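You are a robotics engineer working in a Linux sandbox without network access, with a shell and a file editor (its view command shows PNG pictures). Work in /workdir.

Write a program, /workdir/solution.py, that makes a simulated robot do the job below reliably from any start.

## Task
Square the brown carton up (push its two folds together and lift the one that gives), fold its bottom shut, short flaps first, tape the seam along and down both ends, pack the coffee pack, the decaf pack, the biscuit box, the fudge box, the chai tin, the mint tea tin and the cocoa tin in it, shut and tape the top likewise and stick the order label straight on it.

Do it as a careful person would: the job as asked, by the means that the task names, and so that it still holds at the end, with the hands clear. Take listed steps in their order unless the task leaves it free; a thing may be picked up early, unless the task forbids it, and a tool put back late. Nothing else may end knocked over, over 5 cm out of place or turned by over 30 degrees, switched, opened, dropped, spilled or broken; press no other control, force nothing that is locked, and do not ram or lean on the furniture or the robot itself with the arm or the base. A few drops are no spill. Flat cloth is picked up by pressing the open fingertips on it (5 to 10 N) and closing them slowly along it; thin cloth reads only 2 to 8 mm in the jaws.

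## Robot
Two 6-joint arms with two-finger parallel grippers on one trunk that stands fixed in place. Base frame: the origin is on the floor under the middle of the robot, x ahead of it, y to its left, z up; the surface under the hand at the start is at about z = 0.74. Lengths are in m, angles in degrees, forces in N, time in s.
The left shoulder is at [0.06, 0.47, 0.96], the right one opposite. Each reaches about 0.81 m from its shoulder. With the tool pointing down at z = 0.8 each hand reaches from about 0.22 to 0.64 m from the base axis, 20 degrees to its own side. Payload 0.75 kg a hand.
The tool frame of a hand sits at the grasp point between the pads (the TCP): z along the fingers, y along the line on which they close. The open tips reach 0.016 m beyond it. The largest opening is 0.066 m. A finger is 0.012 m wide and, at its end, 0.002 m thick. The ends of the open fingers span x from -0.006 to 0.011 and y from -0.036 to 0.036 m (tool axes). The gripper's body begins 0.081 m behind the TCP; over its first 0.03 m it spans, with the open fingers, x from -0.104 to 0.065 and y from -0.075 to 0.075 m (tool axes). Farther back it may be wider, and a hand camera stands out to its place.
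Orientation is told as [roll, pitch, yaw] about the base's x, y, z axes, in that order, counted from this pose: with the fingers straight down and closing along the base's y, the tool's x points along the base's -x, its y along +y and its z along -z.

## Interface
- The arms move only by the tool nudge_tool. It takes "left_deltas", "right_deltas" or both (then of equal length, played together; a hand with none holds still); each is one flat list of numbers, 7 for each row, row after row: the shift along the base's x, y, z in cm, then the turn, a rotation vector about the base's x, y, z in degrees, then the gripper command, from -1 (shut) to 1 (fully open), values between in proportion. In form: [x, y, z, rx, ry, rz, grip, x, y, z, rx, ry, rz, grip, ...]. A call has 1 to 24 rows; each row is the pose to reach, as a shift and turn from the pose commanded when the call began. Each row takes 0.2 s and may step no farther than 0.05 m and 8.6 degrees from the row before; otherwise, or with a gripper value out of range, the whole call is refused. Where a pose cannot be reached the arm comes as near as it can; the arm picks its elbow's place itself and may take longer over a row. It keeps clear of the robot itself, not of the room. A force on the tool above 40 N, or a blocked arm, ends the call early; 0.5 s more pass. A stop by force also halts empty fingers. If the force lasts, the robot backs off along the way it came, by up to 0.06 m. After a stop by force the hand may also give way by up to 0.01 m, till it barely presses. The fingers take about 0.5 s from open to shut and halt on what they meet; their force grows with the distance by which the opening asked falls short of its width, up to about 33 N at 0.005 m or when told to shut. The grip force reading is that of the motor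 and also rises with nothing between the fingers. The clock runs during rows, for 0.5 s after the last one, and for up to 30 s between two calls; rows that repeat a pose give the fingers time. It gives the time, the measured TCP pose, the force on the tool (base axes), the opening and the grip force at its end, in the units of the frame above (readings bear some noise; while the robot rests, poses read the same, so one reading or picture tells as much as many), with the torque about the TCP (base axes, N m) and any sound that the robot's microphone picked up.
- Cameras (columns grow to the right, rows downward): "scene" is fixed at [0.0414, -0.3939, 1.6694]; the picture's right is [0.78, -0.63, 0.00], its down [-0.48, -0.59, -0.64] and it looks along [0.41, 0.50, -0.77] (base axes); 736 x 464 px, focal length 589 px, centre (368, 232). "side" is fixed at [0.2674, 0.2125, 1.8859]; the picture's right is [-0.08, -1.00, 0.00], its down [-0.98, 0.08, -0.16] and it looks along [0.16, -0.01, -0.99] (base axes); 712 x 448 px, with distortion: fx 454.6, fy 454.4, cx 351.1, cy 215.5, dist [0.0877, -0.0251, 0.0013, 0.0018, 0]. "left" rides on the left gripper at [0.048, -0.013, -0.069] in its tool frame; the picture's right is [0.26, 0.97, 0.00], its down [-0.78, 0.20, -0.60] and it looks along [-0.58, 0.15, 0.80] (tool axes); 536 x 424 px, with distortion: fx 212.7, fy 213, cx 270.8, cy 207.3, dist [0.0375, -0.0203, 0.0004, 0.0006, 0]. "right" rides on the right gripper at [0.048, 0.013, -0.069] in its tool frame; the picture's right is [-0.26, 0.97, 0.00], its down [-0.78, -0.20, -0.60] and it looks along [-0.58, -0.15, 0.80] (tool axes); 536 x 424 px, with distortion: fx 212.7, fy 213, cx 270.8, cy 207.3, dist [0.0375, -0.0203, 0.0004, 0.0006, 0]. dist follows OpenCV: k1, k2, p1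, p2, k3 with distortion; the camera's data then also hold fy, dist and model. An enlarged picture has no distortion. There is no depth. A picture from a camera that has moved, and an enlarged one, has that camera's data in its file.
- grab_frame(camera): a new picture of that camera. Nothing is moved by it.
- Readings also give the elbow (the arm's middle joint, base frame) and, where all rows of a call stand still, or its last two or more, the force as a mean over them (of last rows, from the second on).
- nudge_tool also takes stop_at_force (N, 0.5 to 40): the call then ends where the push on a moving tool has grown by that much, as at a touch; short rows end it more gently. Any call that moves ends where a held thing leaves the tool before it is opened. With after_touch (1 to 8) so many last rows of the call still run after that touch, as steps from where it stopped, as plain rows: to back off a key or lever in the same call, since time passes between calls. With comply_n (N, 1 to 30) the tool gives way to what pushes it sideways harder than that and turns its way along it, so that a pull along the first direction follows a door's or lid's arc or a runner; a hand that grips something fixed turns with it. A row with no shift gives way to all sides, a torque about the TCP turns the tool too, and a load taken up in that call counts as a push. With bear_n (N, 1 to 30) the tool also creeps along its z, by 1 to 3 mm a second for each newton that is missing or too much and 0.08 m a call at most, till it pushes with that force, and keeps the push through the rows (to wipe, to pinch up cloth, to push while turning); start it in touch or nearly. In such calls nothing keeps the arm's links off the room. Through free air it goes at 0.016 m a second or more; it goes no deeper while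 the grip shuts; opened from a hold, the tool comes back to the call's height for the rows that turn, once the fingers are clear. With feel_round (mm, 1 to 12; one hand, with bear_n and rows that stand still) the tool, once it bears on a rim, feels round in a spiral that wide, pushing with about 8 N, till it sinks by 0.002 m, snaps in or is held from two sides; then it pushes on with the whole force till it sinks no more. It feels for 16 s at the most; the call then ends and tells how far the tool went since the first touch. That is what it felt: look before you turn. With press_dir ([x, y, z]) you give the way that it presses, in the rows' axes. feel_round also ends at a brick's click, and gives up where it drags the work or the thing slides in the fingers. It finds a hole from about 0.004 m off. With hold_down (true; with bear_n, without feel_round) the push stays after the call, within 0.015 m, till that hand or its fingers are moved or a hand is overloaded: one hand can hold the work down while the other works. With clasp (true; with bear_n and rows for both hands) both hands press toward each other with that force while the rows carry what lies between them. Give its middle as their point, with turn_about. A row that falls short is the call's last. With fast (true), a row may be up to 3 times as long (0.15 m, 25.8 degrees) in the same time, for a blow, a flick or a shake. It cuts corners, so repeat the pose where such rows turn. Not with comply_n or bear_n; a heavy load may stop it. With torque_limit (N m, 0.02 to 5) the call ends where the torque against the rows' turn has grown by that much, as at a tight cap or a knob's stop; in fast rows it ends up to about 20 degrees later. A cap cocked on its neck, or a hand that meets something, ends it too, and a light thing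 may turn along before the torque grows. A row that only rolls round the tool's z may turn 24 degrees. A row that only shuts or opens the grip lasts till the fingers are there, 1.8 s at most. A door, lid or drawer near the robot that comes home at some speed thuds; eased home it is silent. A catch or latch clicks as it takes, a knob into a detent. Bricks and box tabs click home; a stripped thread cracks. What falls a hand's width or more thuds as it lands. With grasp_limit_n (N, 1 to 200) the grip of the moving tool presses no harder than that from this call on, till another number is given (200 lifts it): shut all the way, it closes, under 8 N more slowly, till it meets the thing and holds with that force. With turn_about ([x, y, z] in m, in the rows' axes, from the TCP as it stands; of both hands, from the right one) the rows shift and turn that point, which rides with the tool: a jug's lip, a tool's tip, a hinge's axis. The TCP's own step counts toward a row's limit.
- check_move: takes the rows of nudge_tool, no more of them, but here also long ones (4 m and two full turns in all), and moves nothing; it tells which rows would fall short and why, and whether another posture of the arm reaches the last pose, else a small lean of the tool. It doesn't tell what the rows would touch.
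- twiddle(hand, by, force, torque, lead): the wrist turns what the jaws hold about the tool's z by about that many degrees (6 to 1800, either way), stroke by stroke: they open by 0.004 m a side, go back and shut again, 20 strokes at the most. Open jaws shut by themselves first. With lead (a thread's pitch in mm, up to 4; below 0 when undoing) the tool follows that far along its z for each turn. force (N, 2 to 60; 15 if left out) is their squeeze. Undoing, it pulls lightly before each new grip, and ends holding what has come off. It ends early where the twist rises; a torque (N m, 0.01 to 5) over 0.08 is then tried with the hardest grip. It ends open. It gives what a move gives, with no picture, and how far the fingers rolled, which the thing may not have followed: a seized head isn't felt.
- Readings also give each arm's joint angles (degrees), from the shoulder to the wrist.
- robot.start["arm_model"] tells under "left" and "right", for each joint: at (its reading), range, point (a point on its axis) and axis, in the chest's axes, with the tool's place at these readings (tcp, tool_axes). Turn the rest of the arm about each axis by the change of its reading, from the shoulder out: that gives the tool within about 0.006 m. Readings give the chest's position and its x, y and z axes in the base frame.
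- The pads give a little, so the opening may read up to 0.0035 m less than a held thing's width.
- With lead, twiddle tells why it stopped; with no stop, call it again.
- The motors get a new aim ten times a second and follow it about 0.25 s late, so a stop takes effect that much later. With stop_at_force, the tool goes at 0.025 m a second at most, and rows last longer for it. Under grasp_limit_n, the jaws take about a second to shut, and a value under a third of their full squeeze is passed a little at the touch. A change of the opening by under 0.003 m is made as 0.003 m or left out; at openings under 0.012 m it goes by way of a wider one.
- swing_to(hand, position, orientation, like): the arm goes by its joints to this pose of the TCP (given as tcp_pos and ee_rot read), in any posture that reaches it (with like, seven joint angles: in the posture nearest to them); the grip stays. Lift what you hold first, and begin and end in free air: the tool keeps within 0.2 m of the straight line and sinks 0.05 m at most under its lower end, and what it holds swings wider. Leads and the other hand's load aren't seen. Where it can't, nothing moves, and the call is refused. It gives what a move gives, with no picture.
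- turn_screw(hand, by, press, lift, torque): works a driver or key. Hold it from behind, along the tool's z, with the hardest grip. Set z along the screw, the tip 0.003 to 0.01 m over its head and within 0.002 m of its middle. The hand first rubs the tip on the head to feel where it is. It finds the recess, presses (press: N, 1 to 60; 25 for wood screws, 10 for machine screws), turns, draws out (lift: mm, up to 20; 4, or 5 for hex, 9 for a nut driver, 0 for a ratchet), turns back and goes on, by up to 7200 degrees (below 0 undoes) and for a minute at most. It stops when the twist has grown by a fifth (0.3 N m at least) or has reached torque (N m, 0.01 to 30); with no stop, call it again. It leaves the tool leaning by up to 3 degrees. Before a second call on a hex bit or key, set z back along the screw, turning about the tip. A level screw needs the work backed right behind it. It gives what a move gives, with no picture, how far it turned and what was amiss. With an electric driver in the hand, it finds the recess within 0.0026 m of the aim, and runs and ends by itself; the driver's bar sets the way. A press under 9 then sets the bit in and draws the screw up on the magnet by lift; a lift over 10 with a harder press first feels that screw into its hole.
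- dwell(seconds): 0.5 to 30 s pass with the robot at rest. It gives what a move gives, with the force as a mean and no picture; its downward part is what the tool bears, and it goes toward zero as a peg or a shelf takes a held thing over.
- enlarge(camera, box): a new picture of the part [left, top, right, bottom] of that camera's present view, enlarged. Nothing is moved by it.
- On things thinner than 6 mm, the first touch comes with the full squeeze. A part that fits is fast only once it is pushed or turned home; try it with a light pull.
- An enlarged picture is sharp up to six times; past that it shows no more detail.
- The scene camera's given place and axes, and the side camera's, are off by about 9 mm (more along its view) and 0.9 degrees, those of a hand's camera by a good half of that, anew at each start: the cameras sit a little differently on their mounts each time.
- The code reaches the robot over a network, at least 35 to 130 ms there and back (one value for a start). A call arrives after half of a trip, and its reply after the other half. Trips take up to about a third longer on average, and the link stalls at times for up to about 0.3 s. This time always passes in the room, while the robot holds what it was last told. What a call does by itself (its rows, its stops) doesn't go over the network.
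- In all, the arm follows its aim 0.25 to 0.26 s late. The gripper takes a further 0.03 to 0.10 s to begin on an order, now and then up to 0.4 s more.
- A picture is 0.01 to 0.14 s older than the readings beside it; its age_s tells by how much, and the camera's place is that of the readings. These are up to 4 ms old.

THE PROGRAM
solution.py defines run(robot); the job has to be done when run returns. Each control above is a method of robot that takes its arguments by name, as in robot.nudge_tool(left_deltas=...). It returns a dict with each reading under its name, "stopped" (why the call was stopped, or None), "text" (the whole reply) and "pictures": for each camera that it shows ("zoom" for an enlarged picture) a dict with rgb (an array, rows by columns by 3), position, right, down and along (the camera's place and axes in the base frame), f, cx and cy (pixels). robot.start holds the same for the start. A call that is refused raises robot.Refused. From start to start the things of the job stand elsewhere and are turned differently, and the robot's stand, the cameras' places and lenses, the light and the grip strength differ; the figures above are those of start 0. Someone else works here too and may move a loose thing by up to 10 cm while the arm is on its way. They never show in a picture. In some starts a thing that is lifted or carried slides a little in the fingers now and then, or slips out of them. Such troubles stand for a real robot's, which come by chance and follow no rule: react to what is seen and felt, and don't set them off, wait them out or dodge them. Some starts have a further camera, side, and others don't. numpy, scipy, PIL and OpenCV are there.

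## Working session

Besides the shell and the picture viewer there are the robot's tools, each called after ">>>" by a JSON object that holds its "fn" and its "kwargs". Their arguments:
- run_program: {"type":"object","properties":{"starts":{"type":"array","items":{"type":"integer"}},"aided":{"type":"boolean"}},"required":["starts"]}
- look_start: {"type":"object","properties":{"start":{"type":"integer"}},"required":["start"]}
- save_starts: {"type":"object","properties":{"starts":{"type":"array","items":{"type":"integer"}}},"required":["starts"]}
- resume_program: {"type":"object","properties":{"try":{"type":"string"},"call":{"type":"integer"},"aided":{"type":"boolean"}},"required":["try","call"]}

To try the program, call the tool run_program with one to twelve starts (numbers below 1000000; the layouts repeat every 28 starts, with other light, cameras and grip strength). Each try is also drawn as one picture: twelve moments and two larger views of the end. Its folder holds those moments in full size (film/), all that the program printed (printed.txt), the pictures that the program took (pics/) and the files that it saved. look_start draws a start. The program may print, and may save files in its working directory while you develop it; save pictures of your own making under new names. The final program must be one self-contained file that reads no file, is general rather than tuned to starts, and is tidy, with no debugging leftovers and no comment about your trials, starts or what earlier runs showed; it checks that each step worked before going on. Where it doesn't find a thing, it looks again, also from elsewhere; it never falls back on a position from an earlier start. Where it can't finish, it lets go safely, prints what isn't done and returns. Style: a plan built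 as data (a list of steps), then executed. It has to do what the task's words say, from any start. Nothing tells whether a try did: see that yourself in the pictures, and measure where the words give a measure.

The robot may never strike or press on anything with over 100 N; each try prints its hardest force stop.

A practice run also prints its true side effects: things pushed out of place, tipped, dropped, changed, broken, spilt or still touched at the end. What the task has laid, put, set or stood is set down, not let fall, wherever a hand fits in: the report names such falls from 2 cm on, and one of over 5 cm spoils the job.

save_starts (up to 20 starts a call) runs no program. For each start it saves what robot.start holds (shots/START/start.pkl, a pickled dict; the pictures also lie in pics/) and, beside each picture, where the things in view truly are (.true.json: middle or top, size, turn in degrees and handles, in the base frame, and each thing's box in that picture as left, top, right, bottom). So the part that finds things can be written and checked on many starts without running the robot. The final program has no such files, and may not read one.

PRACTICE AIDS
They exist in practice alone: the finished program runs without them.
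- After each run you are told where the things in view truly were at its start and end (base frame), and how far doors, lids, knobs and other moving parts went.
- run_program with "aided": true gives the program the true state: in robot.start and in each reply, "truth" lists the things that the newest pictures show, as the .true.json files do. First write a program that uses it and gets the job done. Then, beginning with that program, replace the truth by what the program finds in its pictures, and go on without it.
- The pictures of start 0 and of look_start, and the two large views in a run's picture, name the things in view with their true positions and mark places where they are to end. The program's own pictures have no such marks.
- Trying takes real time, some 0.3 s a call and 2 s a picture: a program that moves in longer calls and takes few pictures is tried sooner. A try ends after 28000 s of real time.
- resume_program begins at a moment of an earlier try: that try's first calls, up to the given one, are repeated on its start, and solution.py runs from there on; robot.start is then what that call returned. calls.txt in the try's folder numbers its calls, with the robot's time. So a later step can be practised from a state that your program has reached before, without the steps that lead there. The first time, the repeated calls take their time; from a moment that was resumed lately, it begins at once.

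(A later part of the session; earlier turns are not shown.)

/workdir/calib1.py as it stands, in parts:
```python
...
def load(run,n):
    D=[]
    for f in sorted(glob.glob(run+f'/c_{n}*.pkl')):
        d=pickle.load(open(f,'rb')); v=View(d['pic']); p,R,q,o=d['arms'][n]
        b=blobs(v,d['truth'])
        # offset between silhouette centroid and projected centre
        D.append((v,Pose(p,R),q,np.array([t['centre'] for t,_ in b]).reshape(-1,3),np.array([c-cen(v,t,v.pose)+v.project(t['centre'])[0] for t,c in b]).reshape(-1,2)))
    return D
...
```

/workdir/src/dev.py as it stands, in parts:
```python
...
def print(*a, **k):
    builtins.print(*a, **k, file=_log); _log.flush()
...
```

>>> {"fn": "run_program", "kwargs": {"starts": [4,5,6,8,10,1], "aided": true}}

```text
start 4: the program ran to its end; ended at 43 s after 28 calls; force stops 0; side effects: none; picture: runs/024_start4/film.png
truly, at the start (base frame, m): brown carton middle [0.4, -0.085, 0.742], turned -90.0 degrees; coffee pack middle [0.304, 0.172, 0.757], turned -114.0 degrees; brown carton inside top [0.355, -0.085, 0.828], turned -90.0 degrees; decaf pack middle [0.42, 0.333, 0.757], turned 74.0 degrees; biscuit box middle [0.461, 0.151, 0.755], turned 24.0 degrees; fudge box middle [0.603, -0.041, 0.754], turned -148.0 degrees; chai tin middle [0.575, 0.096, 0.758], turned 164.0 degrees; mint tea tin middle [0.5, 0.245, 0.758], turned 106.0 degrees; cocoa tin middle [0.618, 0.211, 0.758], turned 14.0 degrees; order label middle [0.645, -0.47, 0.815], turned -90.0 degrees; brown carton left bottom flap middle [0.31, -0.05, 0.749], turned to 0.0 degrees (shut 90.0, open 0.0); brown carton front bottom flap middle [0.306, -0.085, 0.742], turned to 0.0 degrees (shut 90.0, open 0.0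); brown carton left wall middle [0.4, -0.05, 0.749], turned to 2.0 degrees (shut 90.0, open 0.0); brown carton back bottom flap middle [0.306, -0.255, 0.752], turned to 0.0 degrees (shut 90.0, open 0.0); brown carton back wall middle [0.4, -0.255, 0.752], turned to 178.0 degrees (shut 90.0, open 0.0); brown carton left top flap middle [0.49, -0.05, 0.749], turned to 0.0 degrees (shut 90.0, open 0.0)
truly, at the end (base frame, m): brown carton middle [0.4, -0.085, 0.742], turned -90.0 degrees; coffee pack middle [0.304, 0.172, 0.757], turned -114.0 degrees; brown carton inside top [0.355, -0.085, 0.828], turned -90.0 degrees; decaf pack middle [0.42, 0.333, 0.757], turned 74.0 degrees; biscuit box middle [0.461, 0.151, 0.755], turned 24.0 degrees; fudge box middle [0.603, -0.041, 0.754], turned -148.0 degrees; chai tin middle [0.575, 0.096, 0.758], turned 164.0 degrees; mint tea tin middle [0.5, 0.245, 0.758], turned 106.0 degrees; cocoa tin middle [0.618, 0.211, 0.758], turned 14.0 degrees; order label middle [0.645, -0.47, 0.815], turned -90.0 degrees; brown carton left bottom flap middle [0.31, -0.05, 0.749], turned to 0.0 degrees (shut 90.0, open 0.0); brown carton left wall middle [0.4, -0.05, 0.749], turned to 2.0 degrees (shut 90.0, open 0.0); brown carton front bottom flap middle [0.306, -0.085, 0.742], turned to 0.0 degrees (shut 90.0, open 0.0); brown carton left top flap middle [0.49, -0.05, 0.749], turned to 0.0 degrees (shut 90.0, open 0.0); brown carton front top flap middle [0.494, -0.085, 0.742], turned to 0.0 degrees (shut 90.0, open 0.0); brown carton back bottom flap middle [0.306, -0.255, 0.752], turned to 0.0 degrees (shut 90.0, open 0.0)
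truly, parts that move: brown carton left bottom flap turns from 90 (shut) to 0 (open) degrees: 0 at the start, 0 to 0 on the way, 0 at the end; brown carton front bottom flap turns from 90 (shut) to 0 (open) degrees: 0 at the start, 0 to 0 on the way, 0 at the end; brown carton left wall turns from 90 (shut) to 0 (open) degrees: 2 at the start, 2 to 2 on the way, 2 at the end; brown carton back bottom flap turns from 90 (shut) to 0 (open) degrees: 0 at the start, 0 to 0 on the way, 0 at the end; brown carton back wall turns from 90 (shut) to 0 (open) degrees: 178 at the start, 178 to 178 on the way, 178 at the end; brown carton left top flap turns from 90 (shut) to 0 (open) degrees: 0 at the start, 0 to 0 on the way, 0 at the end; brown carton front top flap turns from 90 (shut) to 0 (open) degrees: 0 at the start, 0 to 0 on the way, 0 at the end; brown carton right top flap turns from 90 (shut) to 0 (open) degrees: -0 at the start, -0 to -0 on the way, -0 at the end

start 5: the program ran to its end; ended at 40 s after 28 calls; force stops 0; side effects: none; picture: runs/024_start5/film.png
truly, at the start (base frame, m): brown carton middle [0.404, 0.02, 0.742], turned -68.0 degrees; coffee pack middle [0.341, 0.291, 0.757], turned -17.0 degrees; brown carton inside top [0.363, 0.004, 0.828], turned -68.0 degrees; decaf pack middle [0.584, 0.496, 0.757], turned 74.0 degrees; biscuit box middle [0.338, 0.536, 0.755], turned -69.0 degrees; fudge box middle [0.477, 0.248, 0.754], turned 46.0 degrees; chai tin middle [0.311, 0.382, 0.758], turned -159.0 degrees; mint tea tin middle [0.62, 0.116, 0.758], turned -107.0 degrees; cocoa tin middle [0.423, 0.417, 0.758], turned -43.0 degrees; order label middle [0.686, -0.288, 0.815], turned -70.0 degrees; brown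 carton left bottom flap middle [0.308, 0.019, 0.749], turned to 0.0 degrees (shut 90.0, open 0.0); brown carton front bottom flap middle [0.317, -0.015, 0.742], turned to 0.0 degrees (shut 90.0, open 0.0); brown carton left wall middle [0.391, 0.053, 0.749], turned to 2.0 degrees (shut 90.0, open 0.0); brown carton back bottom flap middle [0.381, -0.172, 0.752], turned to 0.0 degrees (shut 90.0, open 0.0); brown carton left top flap middle [0.474, 0.087, 0.749], turned to 0.0 degrees (shut 90.0, open 0.0); brown carton front top flap middle [0.491, 0.056, 0.742], turned to 0.0 degrees (shut 90.0, open 0.0)
truly, at the end (base frame, m): brown carton middle [0.404, 0.02, 0.742], turned -68.0 degrees; coffee pack middle [0.341, 0.291, 0.757], turned -17.0 degrees; brown carton inside top [0.363, 0.004, 0.828], turned -68.0 degrees; decaf pack middle [0.584, 0.496, 0.757], turned 74.0 degrees; biscuit box middle [0.338, 0.536, 0.755], turned -69.0 degrees; fudge box middle [0.477, 0.248, 0.754], turned 46.0 degrees; chai tin middle [0.311, 0.382, 0.758], turned -159.0 degrees; mint tea tin middle [0.62, 0.116, 0.758], turned -107.0 degrees; cocoa tin middle [0.423, 0.417, 0.758], turned -43.0 degrees; order label middle [0.686, -0.288, 0.815], turned -70.0 degrees; brown carton left bottom flap middle [0.308, 0.019, 0.749], turned to 0.0 degrees (shut 90.0, open 0.0); brown carton front bottom flap middle [0.317, -0.015, 0.742], turned to 0.0 degrees (shut 90.0, open 0.0); brown carton left wall middle [0.391, 0.053, 0.749], turned to 2.0 degrees (shut 90.0, open 0.0); brown carton back bottom flap middle [0.381, -0.172, 0.752], turned to 0.0 degrees (shut 90.0, open 0.0); brown carton back wall middle [0.468, -0.137, 0.752], turned to 178.0 degrees (shut 90.0, open 0.0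); brown carton left top flap middle [0.474, 0.087, 0.749], turned to 0.0 degrees (shut 90.0, open 0.0)
truly, parts that move: brown carton left bottom flap turns from 90 (shut) to 0 (open) degrees: 0 at the start, 0 to 0 on the way, 0 at the end; brown carton front bottom flap turns from 90 (shut) to 0 (open) degrees: 0 at the start, 0 to 0 on the way, 0 at the end; brown carton left wall turns from 90 (shut) to 0 (open) degrees: 2 at the start, 2 to 2 on the way, 2 at the end; brown carton back bottom flap turns from 90 (shut) to 0 (open) degrees: 0 at the start, 0 to 0 on the way, 0 at the end; brown carton left top flap turns from 90 (shut) to 0 (open) degrees: 0 at the start, 0 to 0 on the way, 0 at the end; brown carton front top flap turns from 90 (shut) to 0 (open) degrees: 0 at the start, 0 to 0 on the way, 0 at the end; brown carton back top flap turns from 90 (shut) to 0 (open) degrees: 0 at the start, 0 to 0 on the way, 0 at the end; brown carton back wall turns from 90 (shut) to 0 (open) degrees: 178 at the start, 178 to 178 on the way, 178 at the end

start 6: the program ran to its end; ended at 43 s after 28 calls; force stops 0; side effects: none; picture: runs/024_start6/film.png
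truly, at the start (base frame, m): brown carton middle [0.5, -0.035, 0.742], turned -90.0 degrees; coffee pack middle [0.401, 0.21, 0.757], turned 21.0 degrees; brown carton inside top [0.455, -0.035, 0.828], turned -90.0 degrees; decaf pack middle [0.561, 0.382, 0.757], turned -132.0 degrees; biscuit box middle [0.56, 0.18, 0.755], turned -88.0 degrees; fudge box middle [0.663, 0.158, 0.754], turned 84.0 degrees; chai tin middle [0.681, 0.352, 0.758], turned -111.0 degrees; mint tea tin middle [0.443, 0.369, 0.758], turned 122.0 degrees; cocoa tin middle [0.357, 0.319, 0.758], turned 59.0 degrees; order label middle [0.745, -0.42, 0.815], turned -90.0 degrees; brown carton front bottom flap middle [0.406, -0.035, 0.742], turned to 0.0 degrees (shut 90.0, open 0.0); brown carton left bottom flap middle [0.41, 0.0, 0.749], turned to 0.0 degrees (shut 90.0, open 0.0); brown carton back bottom flap middle [0.406, -0.205, 0.752], turned to 0.0 degrees (shut 90.0, open 0.0); brown carton left wall middle [0.5, 0.0, 0.749], turned to 2.0 degrees (shut 90.0, open 0.0); brown carton back wall middle [0.5, -0.205, 0.752], turned to 178.0 degrees (shut 90.0, open 0.0); brown carton left top flap middle [0.59, 0.0, 0.749], turned to 0.0 degrees (shut 90.0, open 0.0)
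truly, at the end (base frame, m): brown carton middle [0.5, -0.035, 0.742], turned -90.0 degrees; coffee pack middle [0.401, 0.21, 0.757], turned 21.0 degrees; brown carton inside top [0.455, -0.035, 0.828], turned -90.0 degrees; decaf pack middle [0.561, 0.382, 0.757], turned -132.0 degrees; biscuit box middle [0.56, 0.18, 0.755], turned -88.0 degrees; fudge box middle [0.663, 0.158, 0.754], turned 84.0 degrees; chai tin middle [0.681, 0.352, 0.758], turned -111.0 degrees; mint tea tin middle [0.443, 0.369, 0.758], turned 122.0 degrees; cocoa tin middle [0.357, 0.319, 0.758], turned 59.0 degrees; order label middle [0.745, -0.42, 0.815], turned -90.0 degrees; brown carton left bottom flap middle [0.41, 0.0, 0.749], turned to 0.0 degrees (shut 90.0, open 0.0); brown carton front bottom flap middle [0.406, -0.035, 0.742], turned to 0.0 degrees (shut 90.0, open 0.0); brown carton left wall middle [0.5, 0.0, 0.749], turned to 2.0 degrees (shut 90.0, open 0.0); brown carton back bottom flap middle [0.406, -0.205, 0.752], turned to 0.0 degrees (shut 90.0, open 0.0); brown carton back wall middle [0.5, -0.205, 0.752], turned to 178.0 degrees (shut 90.0, open 0.0); brown carton left top flap middle [0.59, 0.0, 0.749], turned to 0.0 degrees (shut 90.0, open 0.0)
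truly, parts that move: brown carton front bottom flap turns from 90 (shut) to 0 (open) degrees: 0 at the start, 0 to 0 on the way, 0 at the end; brown carton left bottom flap turns from 90 (shut) to 0 (open) degrees: 0 at the start, 0 to 0 on the way, 0 at the end; brown carton back bottom flap turns from 90 (shut) to 0 (open) degrees: 0 at the start, 0 to 0 on the way, 0 at the end; brown carton left wall turns from 90 (shut) to 0 (open) degrees: 2 at the start, 2 to 2 on the way, 2 at the end; brown carton back wall turns from 90 (shut) to 0 (open) degrees: 178 at the start, 178 to 178 on the way, 178 at the end; brown carton left top flap turns from 90 (shut) to 0 (open) degrees: 0 at the start, 0 to 0 on the way, 0 at the end; brown carton front top flap turns from 90 (shut) to 0 (open) degrees: 0 at the start, 0 to 0 on the way, 0 at the end; brown carton back top flap turns from 90 (shut) to 0 (open) degrees: 0 at the start, 0 to 0 on the way, 0 at the end

start 8: the program ran to its end; ended at 40 s after 28 calls; force stops 0; side effects: none; picture: runs/024_start8/film.png
truly, at the start (base frame, m): brown carton middle [0.364, 0.062, 0.742], turned -87.0 degrees; coffee pack middle [0.424, 0.532, 0.757], turned 76.0 degrees; brown carton inside top [0.319, 0.059, 0.828], turned -87.0 degrees; decaf pack middle [0.366, 0.347, 0.757], turned -56.0 degrees; biscuit box middle [0.618, 0.391, 0.755], turned 51.0 degrees; fudge box middle [0.477, 0.355, 0.754], turned 113.0 degrees; chai tin middle [0.338, 0.448, 0.758], turned 178.0 degrees; mint tea tin middle [0.64, 0.121, 0.758], turned 126.0 degrees; cocoa tin middle [0.471, 0.25, 0.758], turned 167.0 degrees; order label middle [0.641, -0.274, 0.815], turned -75.0 degrees; brown carton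 back wall middle [0.374, -0.108, 0.752], turned to 178.0 degrees (shut 90.0, open 0.0); brown carton left wall middle [0.362, 0.097, 0.749], turned to 2.0 degrees (shut 90.0, open 0.0); brown carton front bottom flap middle [0.27, 0.056, 0.742], turned to 0.0 degrees (shut 90.0, open 0.0); brown carton left bottom flap middle [0.272, 0.092, 0.749], turned to 0.0 degrees (shut 90.0, open 0.0); brown carton back bottom flap middle [0.28, -0.113, 0.752], turned to 0.0 degrees (shut 90.0, open 0.0); brown carton front top flap middle [0.458, 0.067, 0.742], turned to 0.0 degrees (shut 90.0, open 0.0)
truly, at the end (base frame, m): brown carton middle [0.364, 0.062, 0.742], turned -87.0 degrees; coffee pack middle [0.424, 0.532, 0.757], turned 76.0 degrees; brown carton inside top [0.319, 0.059, 0.828], turned -87.0 degrees; decaf pack middle [0.366, 0.347, 0.757], turned -56.0 degrees; biscuit box middle [0.618, 0.391, 0.755], turned 51.0 degrees; fudge box middle [0.477, 0.355, 0.754], turned 113.0 degrees; chai tin middle [0.338, 0.448, 0.758], turned 178.0 degrees; mint tea tin middle [0.64, 0.121, 0.758], turned 126.0 degrees; cocoa tin middle [0.471, 0.25, 0.758], turned 167.0 degrees; order label middle [0.641, -0.274, 0.815], turned -75.0 degrees; brown carton back wall middle [0.374, -0.108, 0.752], turned to 178.0 degrees (shut 90.0, open 0.0); brown carton back bottom flap middle [0.28, -0.113, 0.752], turned to 0.0 degrees (shut 90.0, open 0.0); brown carton left wall middle [0.362, 0.097, 0.749], turned to 2.0 degrees (shut 90.0, open 0.0); brown carton front bottom flap middle [0.27, 0.056, 0.742], turned to 0.0 degrees (shut 90.0, open 0.0); brown carton back top flap middle [0.467, -0.102, 0.752], turned to 0.0 degrees (shut 90.0, open 0.0); brown carton left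 bottom flap middle [0.272, 0.092, 0.749], turned to 0.0 degrees (shut 90.0, open 0.0)
truly, parts that move: brown carton back wall turns from 90 (shut) to 0 (open) degrees: 178 at the start, 178 to 178 on the way, 178 at the end; brown carton left wall turns from 90 (shut) to 0 (open) degrees: 2 at the start, 2 to 2 on the way, 2 at the end; brown carton front bottom flap turns from 90 (shut) to 0 (open) degrees: 0 at the start, 0 to 0 on the way, 0 at the end; brown carton left bottom flap turns from 90 (shut) to 0 (open) degrees: 0 at the start, 0 to 0 on the way, 0 at the end; brown carton back bottom flap turns from 90 (shut) to 0 (open) degrees: 0 at the start, 0 to 0 on the way, 0 at the end; brown carton front top flap turns from 90 (shut) to 0 (open) degrees: 0 at the start, 0 to 0 on the way, 0 at the end; brown carton back top flap turns from 90 (shut) to 0 (open) degrees: 0 at the start, 0 to 0 on the way, 0 at the end; brown carton left top flap turns from 90 (shut) to 0 (open) degrees: 0 at the start, 0 to 0 on the way, 0 at the end

start 10: the program ran to its end; ended at 41 s after 29 calls; force stops 0; side effects: none; picture: runs/024_start10/film.png
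truly, at the start (base frame, m): brown carton middle [0.45, 0.115, 0.742], turned -90.0 degrees; coffee pack middle [0.318, 0.311, 0.757], turned 126.0 degrees; brown carton inside top [0.405, 0.115, 0.828], turned -90.0 degrees; decaf pack middle [0.425, 0.33, 0.757], turned -92.0 degrees; biscuit box middle [0.677, 0.221, 0.755], turned -89.0 degrees; fudge box middle [0.663, 0.393, 0.754], turned -169.0 degrees; chai tin middle [0.341, 0.417, 0.758], turned -91.0 degrees; mint tea tin middle [0.512, 0.537, 0.758], turned -115.0 degrees; cocoa tin middle [0.43, 0.463, 0.758], turned -116.0 degrees; order label middle [0.695, -0.27, 0.815], turned -90.0 degrees; brown carton back bottom flap middle [0.356, -0.055, 0.752], turned to 0.0 degrees (shut 90.0, open 0.0); brown carton front bottom flap middle [0.356, 0.115, 0.742], turned to 0.0 degrees (shut 90.0, open 0.0); brown carton left bottom flap middle [0.36, 0.15, 0.749], turned to 0.0 degrees (shut 90.0, open 0.0); brown carton back wall middle [0.45, -0.055, 0.752], turned to 178.0 degrees (shut 90.0, open 0.0); brown carton left wall middle [0.45, 0.15, 0.749], turned to 2.0 degrees (shut 90.0, open 0.0); brown carton back top flap middle [0.544, -0.055, 0.752], turned to 0.0 degrees (shut 90.0, open 0.0)
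truly, at the end (base frame, m): brown carton middle [0.45, 0.115, 0.742], turned -90.0 degrees; coffee pack middle [0.318, 0.311, 0.757], turned 126.0 degrees; brown carton inside top [0.405, 0.115, 0.828], turned -90.0 degrees; decaf pack middle [0.425, 0.33, 0.757], turned -92.0 degrees; biscuit box middle [0.677, 0.221, 0.755], turned -89.0 degrees; fudge box middle [0.663, 0.393, 0.754], turned -169.0 degrees; chai tin middle [0.341, 0.417, 0.758], turned -91.0 degrees; mint tea tin middle [0.512, 0.537, 0.758], turned -115.0 degrees; cocoa tin middle [0.43, 0.463, 0.758], turned -116.0 degrees; order label middle [0.695, -0.27, 0.815], turned -90.0 degrees; brown carton back bottom flap middle [0.356, -0.055, 0.752], turned to 0.0 degrees (shut 90.0, open 0.0); brown carton back wall middle [0.45, -0.055, 0.752], turned to 178.0 degrees (shut 90.0, open 0.0); brown carton front bottom flap middle [0.356, 0.115, 0.742], turned to 0.0 degrees (shut 90.0, open 0.0); brown carton left bottom flap middle [0.36, 0.15, 0.749], turned to 0.0 degrees (shut 90.0, open 0.0); brown carton back top flap middle [0.544, -0.055, 0.752], turned to 0.0 degrees (shut 90.0, open 0.0); brown carton left wall middle [0.45, 0.15, 0.749], turned to 2.0 degrees (shut 90.0, open 0.0)
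truly, parts that move: brown carton back bottom flap turns from 90 (shut) to 0 (open) degrees: 0 at the start, 0 to 0 on the way, 0 at the end; brown carton front bottom flap turns from 90 (shut) to 0 (open) degrees: 0 at the start, 0 to 0 on the way, 0 at the end; brown carton left bottom flap turns from 90 (shut) to 0 (open) degrees: 0 at the start, 0 to 0 on the way, 0 at the end; brown carton back wall turns from 90 (shut) to 0 (open) degrees: 178 at the start, 178 to 178 on the way, 178 at the end; brown carton left wall turns from 90 (shut) to 0 (open) degrees: 2 at the start, 2 to 2 on the way, 2 at the end; brown carton back top flap turns from 90 (shut) to 0 (open) degrees: 0 at the start, 0 to 0 on the way, 0 at the end; brown carton front top flap turns from 90 (shut) to 0 (open) degrees: 0 at the start, 0 to 0 on the way, 0 at the end; brown carton left top flap turns from 90 (shut) to 0 (open) degrees: 0 at the start, 0 to 0 on the way, 0 at the end

start 1: the program ran to its end; ended at 40 s after 28 calls; force stops 0; side effects: none; picture: runs/024_start1/film.png
truly, at the start (base frame, m): brown carton middle [0.408, 0.033, 0.742], turned -78.0 degrees; coffee pack middle [0.328, 0.335, 0.757], turned 0.0 degrees; brown carton inside top [0.365, 0.023, 0.828], turned -78.0 degrees; decaf pack middle [0.347, 0.465, 0.757], turned 122.0 degrees; biscuit box middle [0.499, 0.283, 0.755], turned 96.0 degrees; fudge box middle [0.666, 0.375, 0.754], turned 103.0 degrees; chai tin middle [0.64, 0.279, 0.758], turned -71.0 degrees; mint tea tin middle [0.449, 0.468, 0.758], turned 162.0 degrees; cocoa tin middle [0.361, 0.208, 0.758], turned -166.0 degrees; order label middle [0.73, -0.256, 0.815], turned -62.0 degrees; brown carton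 front bottom flap middle [0.316, 0.013, 0.742], turned to 0.0 degrees (shut 90.0, open 0.0); brown carton back bottom flap middle [0.352, -0.153, 0.752], turned to 0.0 degrees (shut 90.0, open 0.0); brown carton left bottom flap middle [0.313, 0.048, 0.749], turned to 0.0 degrees (shut 90.0, open 0.0); brown carton back wall middle [0.443, -0.133, 0.752], turned to 178.0 degrees (shut 90.0, open 0.0); brown carton left wall middle [0.401, 0.067, 0.749], turned to 2.0 degrees (shut 90.0, open 0.0); brown carton front top flap middle [0.5, 0.052, 0.742], turned to 0.0 degrees (shut 90.0, open 0.0)
truly, at the end (base frame, m): brown carton middle [0.408, 0.033, 0.742], turned -78.0 degrees; coffee pack middle [0.328, 0.335, 0.757], turned 0.0 degrees; brown carton inside top [0.365, 0.023, 0.828], turned -78.0 degrees; decaf pack middle [0.347, 0.465, 0.757], turned 122.0 degrees; biscuit box middle [0.499, 0.283, 0.755], turned 96.0 degrees; fudge box middle [0.666, 0.375, 0.754], turned 103.0 degrees; chai tin middle [0.64, 0.279, 0.758], turned -71.0 degrees; mint tea tin middle [0.449, 0.468, 0.758], turned 162.0 degrees; cocoa tin middle [0.361, 0.208, 0.758], turned -166.0 degrees; order label middle [0.73, -0.256, 0.815], turned -62.0 degrees; brown carton front bottom flap middle [0.316, 0.013, 0.742], turned to 0.0 degrees (shut 90.0, open 0.0); brown carton left bottom flap middle [0.313, 0.048, 0.749], turned to 0.0 degrees (shut 90.0, open 0.0); brown carton left wall middle [0.401, 0.067, 0.749], turned to 2.0 degrees (shut 90.0, open 0.0); brown carton back bottom flap middle [0.352, -0.153, 0.752], turned to 0.0 degrees (shut 90.0, open 0.0); brown carton back wall middle [0.443, -0.133, 0.752], turned to 178.0 degrees (shut 90.0, open 0.0); brown carton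 left top flap middle [0.489, 0.086, 0.749], turned to 0.0 degrees (shut 90.0, open 0.0)
truly, parts that move: brown carton front bottom flap turns from 90 (shut) to 0 (open) degrees: 0 at the start, 0 to 0 on the way, 0 at the end; brown carton back bottom flap turns from 90 (shut) to 0 (open) degrees: 0 at the start, 0 to 0 on the way, 0 at the end; brown carton left bottom flap turns from 90 (shut) to 0 (open) degrees: 0 at the start, 0 to 0 on the way, 0 at the end; brown carton back wall turns from 90 (shut) to 0 (open) degrees: 178 at the start, 178 to 178 on the way, 178 at the end; brown carton left wall turns from 90 (shut) to 0 (open) degrees: 2 at the start, 2 to 2 on the way, 2 at the end; brown carton front top flap turns from 90 (shut) to 0 (open) degrees: 0 at the start, 0 to 0 on the way, 0 at the end; brown carton back top flap turns from 90 (shut) to 0 (open) degrees: 0 at the start, 0 to 0 on the way, 0 at the end; brown carton left top flap turns from 90 (shut) to 0 (open) degrees: 0 at the start, 0 to 0 on the way, 0 at the end
```

```bash
cd /workdir; cat runs/024*/log.txt | cut -c1-200; python3 - <<'EOF'
import pickle,numpy as np,cv2
from PIL import Image
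s,D=pickle.load(open('runs/024_start5/survey.pkl','rb'))
T=[cv2.resize(r['pictures'][c]['rgb'],(268,212),interpolation=cv2.INTER_AREA) for c,r in D]
Image.fromarray(np.vstack([np.hstack(T[i:i+6]) for i in range(0,18,6)])).save('v/a.png')
print([k for k in D[0][1]]); print([ (k,v) for k,v in D[0][1]['pictures']['left'].items() if k!='rgb'])
EOF
```

```text
40.0
41.1
42.3
40.1
42.3
40.1
['stopped', 'text', 'taken', 'truth', 'pictures']
[('position', array([0.3668, 0.3972, 0.9957])), ('right', array([-0.9603, -0.2578,  0.1066])), ('down', array([-0.2629,  0.9641, -0.0378])), ('along', array([-0.093 , -0.0644, -0.9936])), ('f', 212.7), ('cx', 270.8), ('cy', 207.3), ('fy', 213.0), ('dist', array([ 0.0375, -0.0203,  0.0004,  0.0006,  0.    ])), ('model', 'radial'), ('age_s', 0.039)]
```

View /workdir/v/a.png

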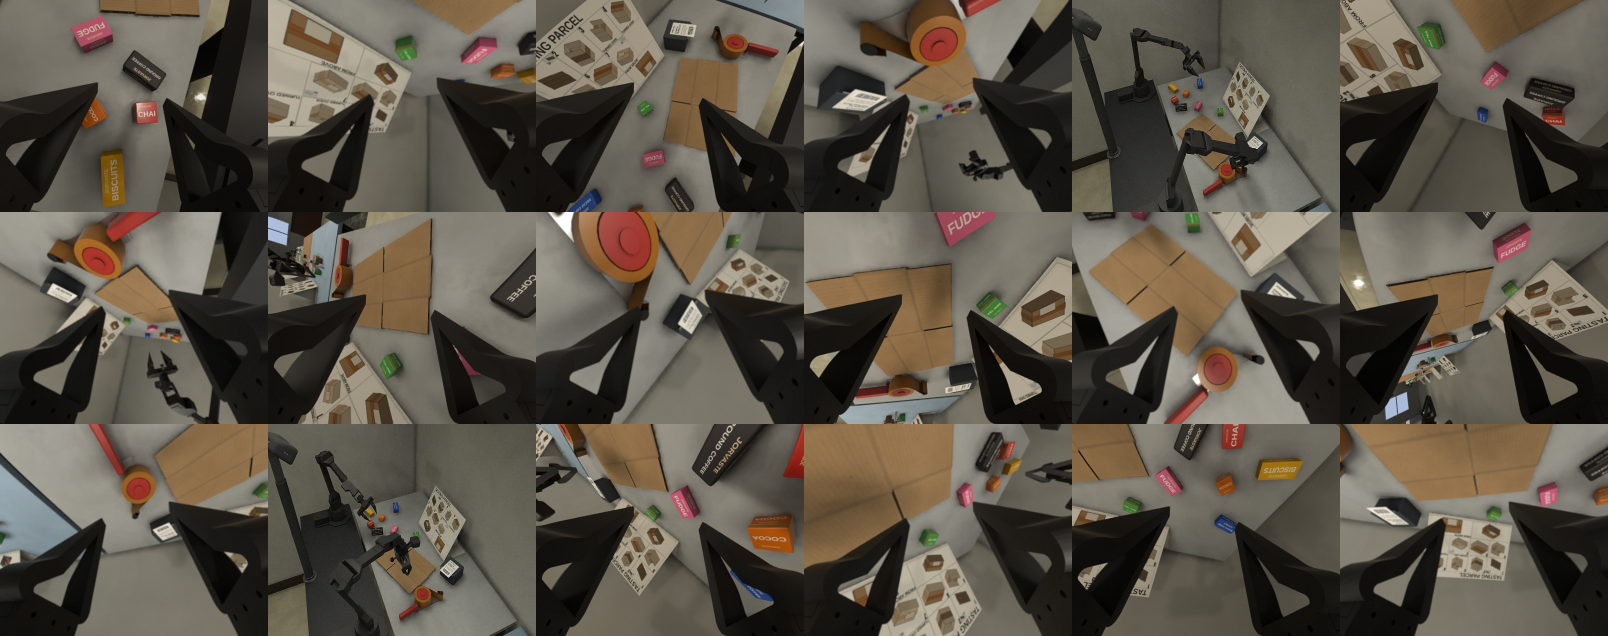

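```bash
cd /workdir && ls && wc -l src/*.py && cat src/core.py
```

```text
__pycache__
build.sh
calib1.py
mont.py
pics
runs
shots
show.sh
solution.py
src
start0
t1.py
t2.py
t3.py
t4.py
t5.py
tools.py
v
  176 src/core.py
   59 src/dev.py
   18 src/exp.py
  127 src/rig.py
  380 total
import math
import numpy as np
import cv2
from scipy.spatial.transform import Rotation
from scipy.optimize import least_squares

# ---------------------------------------------------------------- geometry

X, Y, Z = np.eye(3)
DOWN = np.diag([-1.0, 1.0, -1.0])


def vec(*a):
    return np.array(a, float)


def unit(v):
    v = np.asarray(v, float)
    return v / np.linalg.norm(v)


def norm(v):
    return float(np.linalg.norm(v))


def rot(axis, deg):
    return Rotation.from_rotvec(unit(axis) * math.radians(deg)).as_matrix()


def from_turn(v):
    """The rotation of a rotation vector in degrees."""
    return Rotation.from_rotvec(np.radians(v)).as_matrix()


def turn_of(R):
    """The rotation vector of a rotation, in degrees."""
    return np.degrees(Rotation.from_matrix(R).as_rotvec())


def heading(deg):
    return vec(math.cos(math.radians(deg)), math.sin(math.radians(deg)), 0.0)


def wrap(deg, period=360.0):
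    return (deg + period / 2) % period - period / 2


class Pose:
    """A rigid transform: a point and three axes (the columns of R)."""

    def __init__(self, p=(0, 0, 0), R=None):
        self.p = np.array(p, float)
        self.R = np.eye(3) if R is None else np.array(R, float)

    def __matmul__(self, other):
        if isinstance(other, Pose):
            return Pose(self.p + self.R @ other.p, self.R @ other.R)
        return np.asarray(other, float) @ self.R.T + self.p

    def inv(self):
        return Pose(-self.R.T @ self.p, self.R.T)

    def shifted(self, d):
        return Pose(self.p + d, self.R)

    def turned(self, axis, deg, about=None):
        about = self.p if about is None else about
        Q = rot(axis, deg)
        return Pose(about + Q @ (self.p - about), Q @ self.R)

    def toward(self, other, t):
        return Pose(self.p + t * (other.p - self.p), from_turn(t * turn_of(other.R @ self.R.T)) @ self.R)

    def gap(self, other):
        return norm(other.p - self.p), norm(turn_of(other.R @ self.R.T))


def tool_axes(along, closing):
    """Tool axes with the fingers along one direction, closing as near as can be along another."""
    z = unit(along)
    y = unit(closing - z * np.dot(closing, z))
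    return np.column_stack([np.cross(y, z), y, z])


# ---------------------------------------------------------------- arms

UPPER_ARM, UPPER_BEND, FOREARM, HAND = 0.3059, 11.31, 0.300, 0.200
JOINT_DRAG = vec(0.13, 0.62, 0.40, 0.28, 0.18, 0.22)  # degrees by which friction holds each joint back
# the corners of the hand's rail, its two cameras and its motor, in tool axes
HAND_HULL = np.array([[x, y, z] for x in (-0.02, 0.02) for y in (-0.075, -0.04, 0.04, 0.075) for z in (-0.081, -0.111)]
                     + [[0.065, y, z] for y in (-0.025, 0.025) for z in (-0.06, -0.095)]
                     + [[x, y, z] for x in (-0.104, -0.065) for y in (-0.025, 0.025) for z in (-0.095, -0.145)]
                     + [[x, y, z] for x in (-0.035, 0.035) for y in (-0.035, 0.035) for z in (-0.14, -0.19, -0.235)])
BEAM_FRONT, BEAM_TOP = 0.16, 0.85  # the beam that carries the arms
JOINT_RANGE = np.array([[-175, 175], [-104, 70], [2, 178], [-175, 175], [-105, 126], [-175, 175]], float)


class Arm:
    """One arm: its kinematics, its last reading and the pose that it is told to hold."""

    def __init__(self, name, start):
        self.name = name
        self.side = 1.0 if name == "left" else -1.0
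        self.shoulder = np.array(start["arm_model"][name]["point"][1]) + start["chest position"]
        self.offsets, self.mount = np.zeros(6), Pose()
        self.read(start)
        self.aim, self.sent = self.pose, self.told
        self.sag, self.sense = np.zeros(6), np.zeros(6)
        self.grip = 1.0 if self.opening > 0.06 else -1.0

    def read(self, reply):
        get = lambda key: reply[self.name + "_" + key]
        self.told = Pose(get("tcp_pos"), Rotation.from_euler("xyz", get("ee_rot"), degrees=True).as_matrix() @ DOWN)
        self.joints = np.delete(np.array(get("joint angles"), float), 2)
        self.pose = self.correction(self.joints) @ self.told @ self.mount
        self.force = np.array(get("force"), float)
        self.torque = np.array(get("ft_torque"), float)
        self.opening = get("opening")

    def correction(self, q):
        """What the joints' offsets do to the tool's pose in this posture."""
        return self.chain(q + self.offsets)[2] @ self.chain(q)[2].inv()

    def posture(self, pose, near):
        """The joint readings, nearest to the given ones, at which the tool truly has this pose."""
        options = [q - self.offsets for q in self.postures(pose @ self.mount.inv())[0]]
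        return min(options, key=lambda q: np.abs(wrap(q - near)).sum())

    def order(self, pose, before):
        """The pose to command, so that the tool truly gets to this one from the posture before, and its posture."""
        q = self.posture(pose, before)
        self.sense = np.clip(self.sense + wrap(q - before) / 0.1, -1, 1)
        lead = self.chain(q + JOINT_DRAG * self.sense)[2] @ self.chain(q + self.offsets)[2].inv()
        order = lead @ pose @ self.mount.inv()
        return Pose(order.p + self.sag[:3], from_turn(self.sag[3:]) @ order.R), q

    def learn_sag(self):
        """Takes what a free move fell short by as the arm's sag."""
        miss = np.r_[self.aim.p - self.pose.p, turn_of(self.aim.R @ self.pose.R.T)]
        most = vec(0.012, 0.012, 0.03, 6, 6, 6)
        self.sag = np.clip(self.sag + 0.8 * miss, -most, most)

    def slack(self, pose):
        """How many degrees (or thrice as many millimetres) the arm has to spare at this pose; below 0 it can't take it."""
        (q, _), span = self.postures(pose)
        hull = pose @ HAND_HULL
        beam = np.maximum(hull[:, 0] - BEAM_FRONT, hull[:, 2] - BEAM_TOP).min()
        return min((q - JOINT_RANGE[:, 0]).min(), (JOINT_RANGE[:, 1] - q).min(), q[4] - 8,
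                   (UPPER_ARM + FOREARM - 0.008 - span) / 0.003, beam / 0.003)

    def chain(self, q):
        """The elbow, the wrist and the tool pose at these joint angles."""
        base = rot(Z, -self.side * q[0])
        elbow = self.shoulder + base @ rot(Y, q[1] + UPPER_BEND) @ Z * UPPER_ARM
        fore = base @ rot(Y, q[1] + q[2])
        wrist = elbow + fore @ Z * FOREARM
        R = fore @ rot(Z, -self.side * q[3]) @ rot(Y, q[4]) @ rot(Z, -self.side * q[5])
        return elbow, wrist, Pose(wrist + R @ Z * HAND, R)

    def postures(self, pose):
        """The two sets of joint angles (elbow up) that give a tool pose, and how far the wrist is stretched out."""
        w = pose.p - pose.R[:, 2] * HAND - self.shoulder
        span = norm(w)
        d = min(max(span, 0.05), UPPER_ARM + FOREARM - 1e-6)
        yaw = math.degrees(math.atan2(w[1], w[0]))
        lean = math.degrees(math.atan2(math.hypot(w[0], w[1]), w[2]))
        inner = math.degrees(math.acos((UPPER_ARM ** 2 + d * d - FOREARM ** 2) / (2 * UPPER_ARM * d)))
        bend = math.degrees(math.acos((d * d - UPPER_ARM ** 2 - FOREARM ** 2) / (2 * UPPER_ARM * FOREARM)))
        q1, q2 = lean - inner - UPPER_BEND, bend + UPPER_BEND
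        M = (rot(Z, yaw) @ rot(Y, q1 + q2)).T @ pose.R
        b = math.degrees(math.acos(min(1.0, max(-1.0, M[2, 2]))))
        a = math.degrees(math.atan2(M[1, 2], M[0, 2]))
        c = math.degrees(math.atan2(M[2, 1], -M[2, 0]))
        s = -self.side
        return [vec(s * yaw, q1, q2, wrap(s * a), b, wrap(s * c)),
                vec(s * yaw, q1, q2, wrap(s * a + 180), -b, wrap(s * c + 180))], span
```

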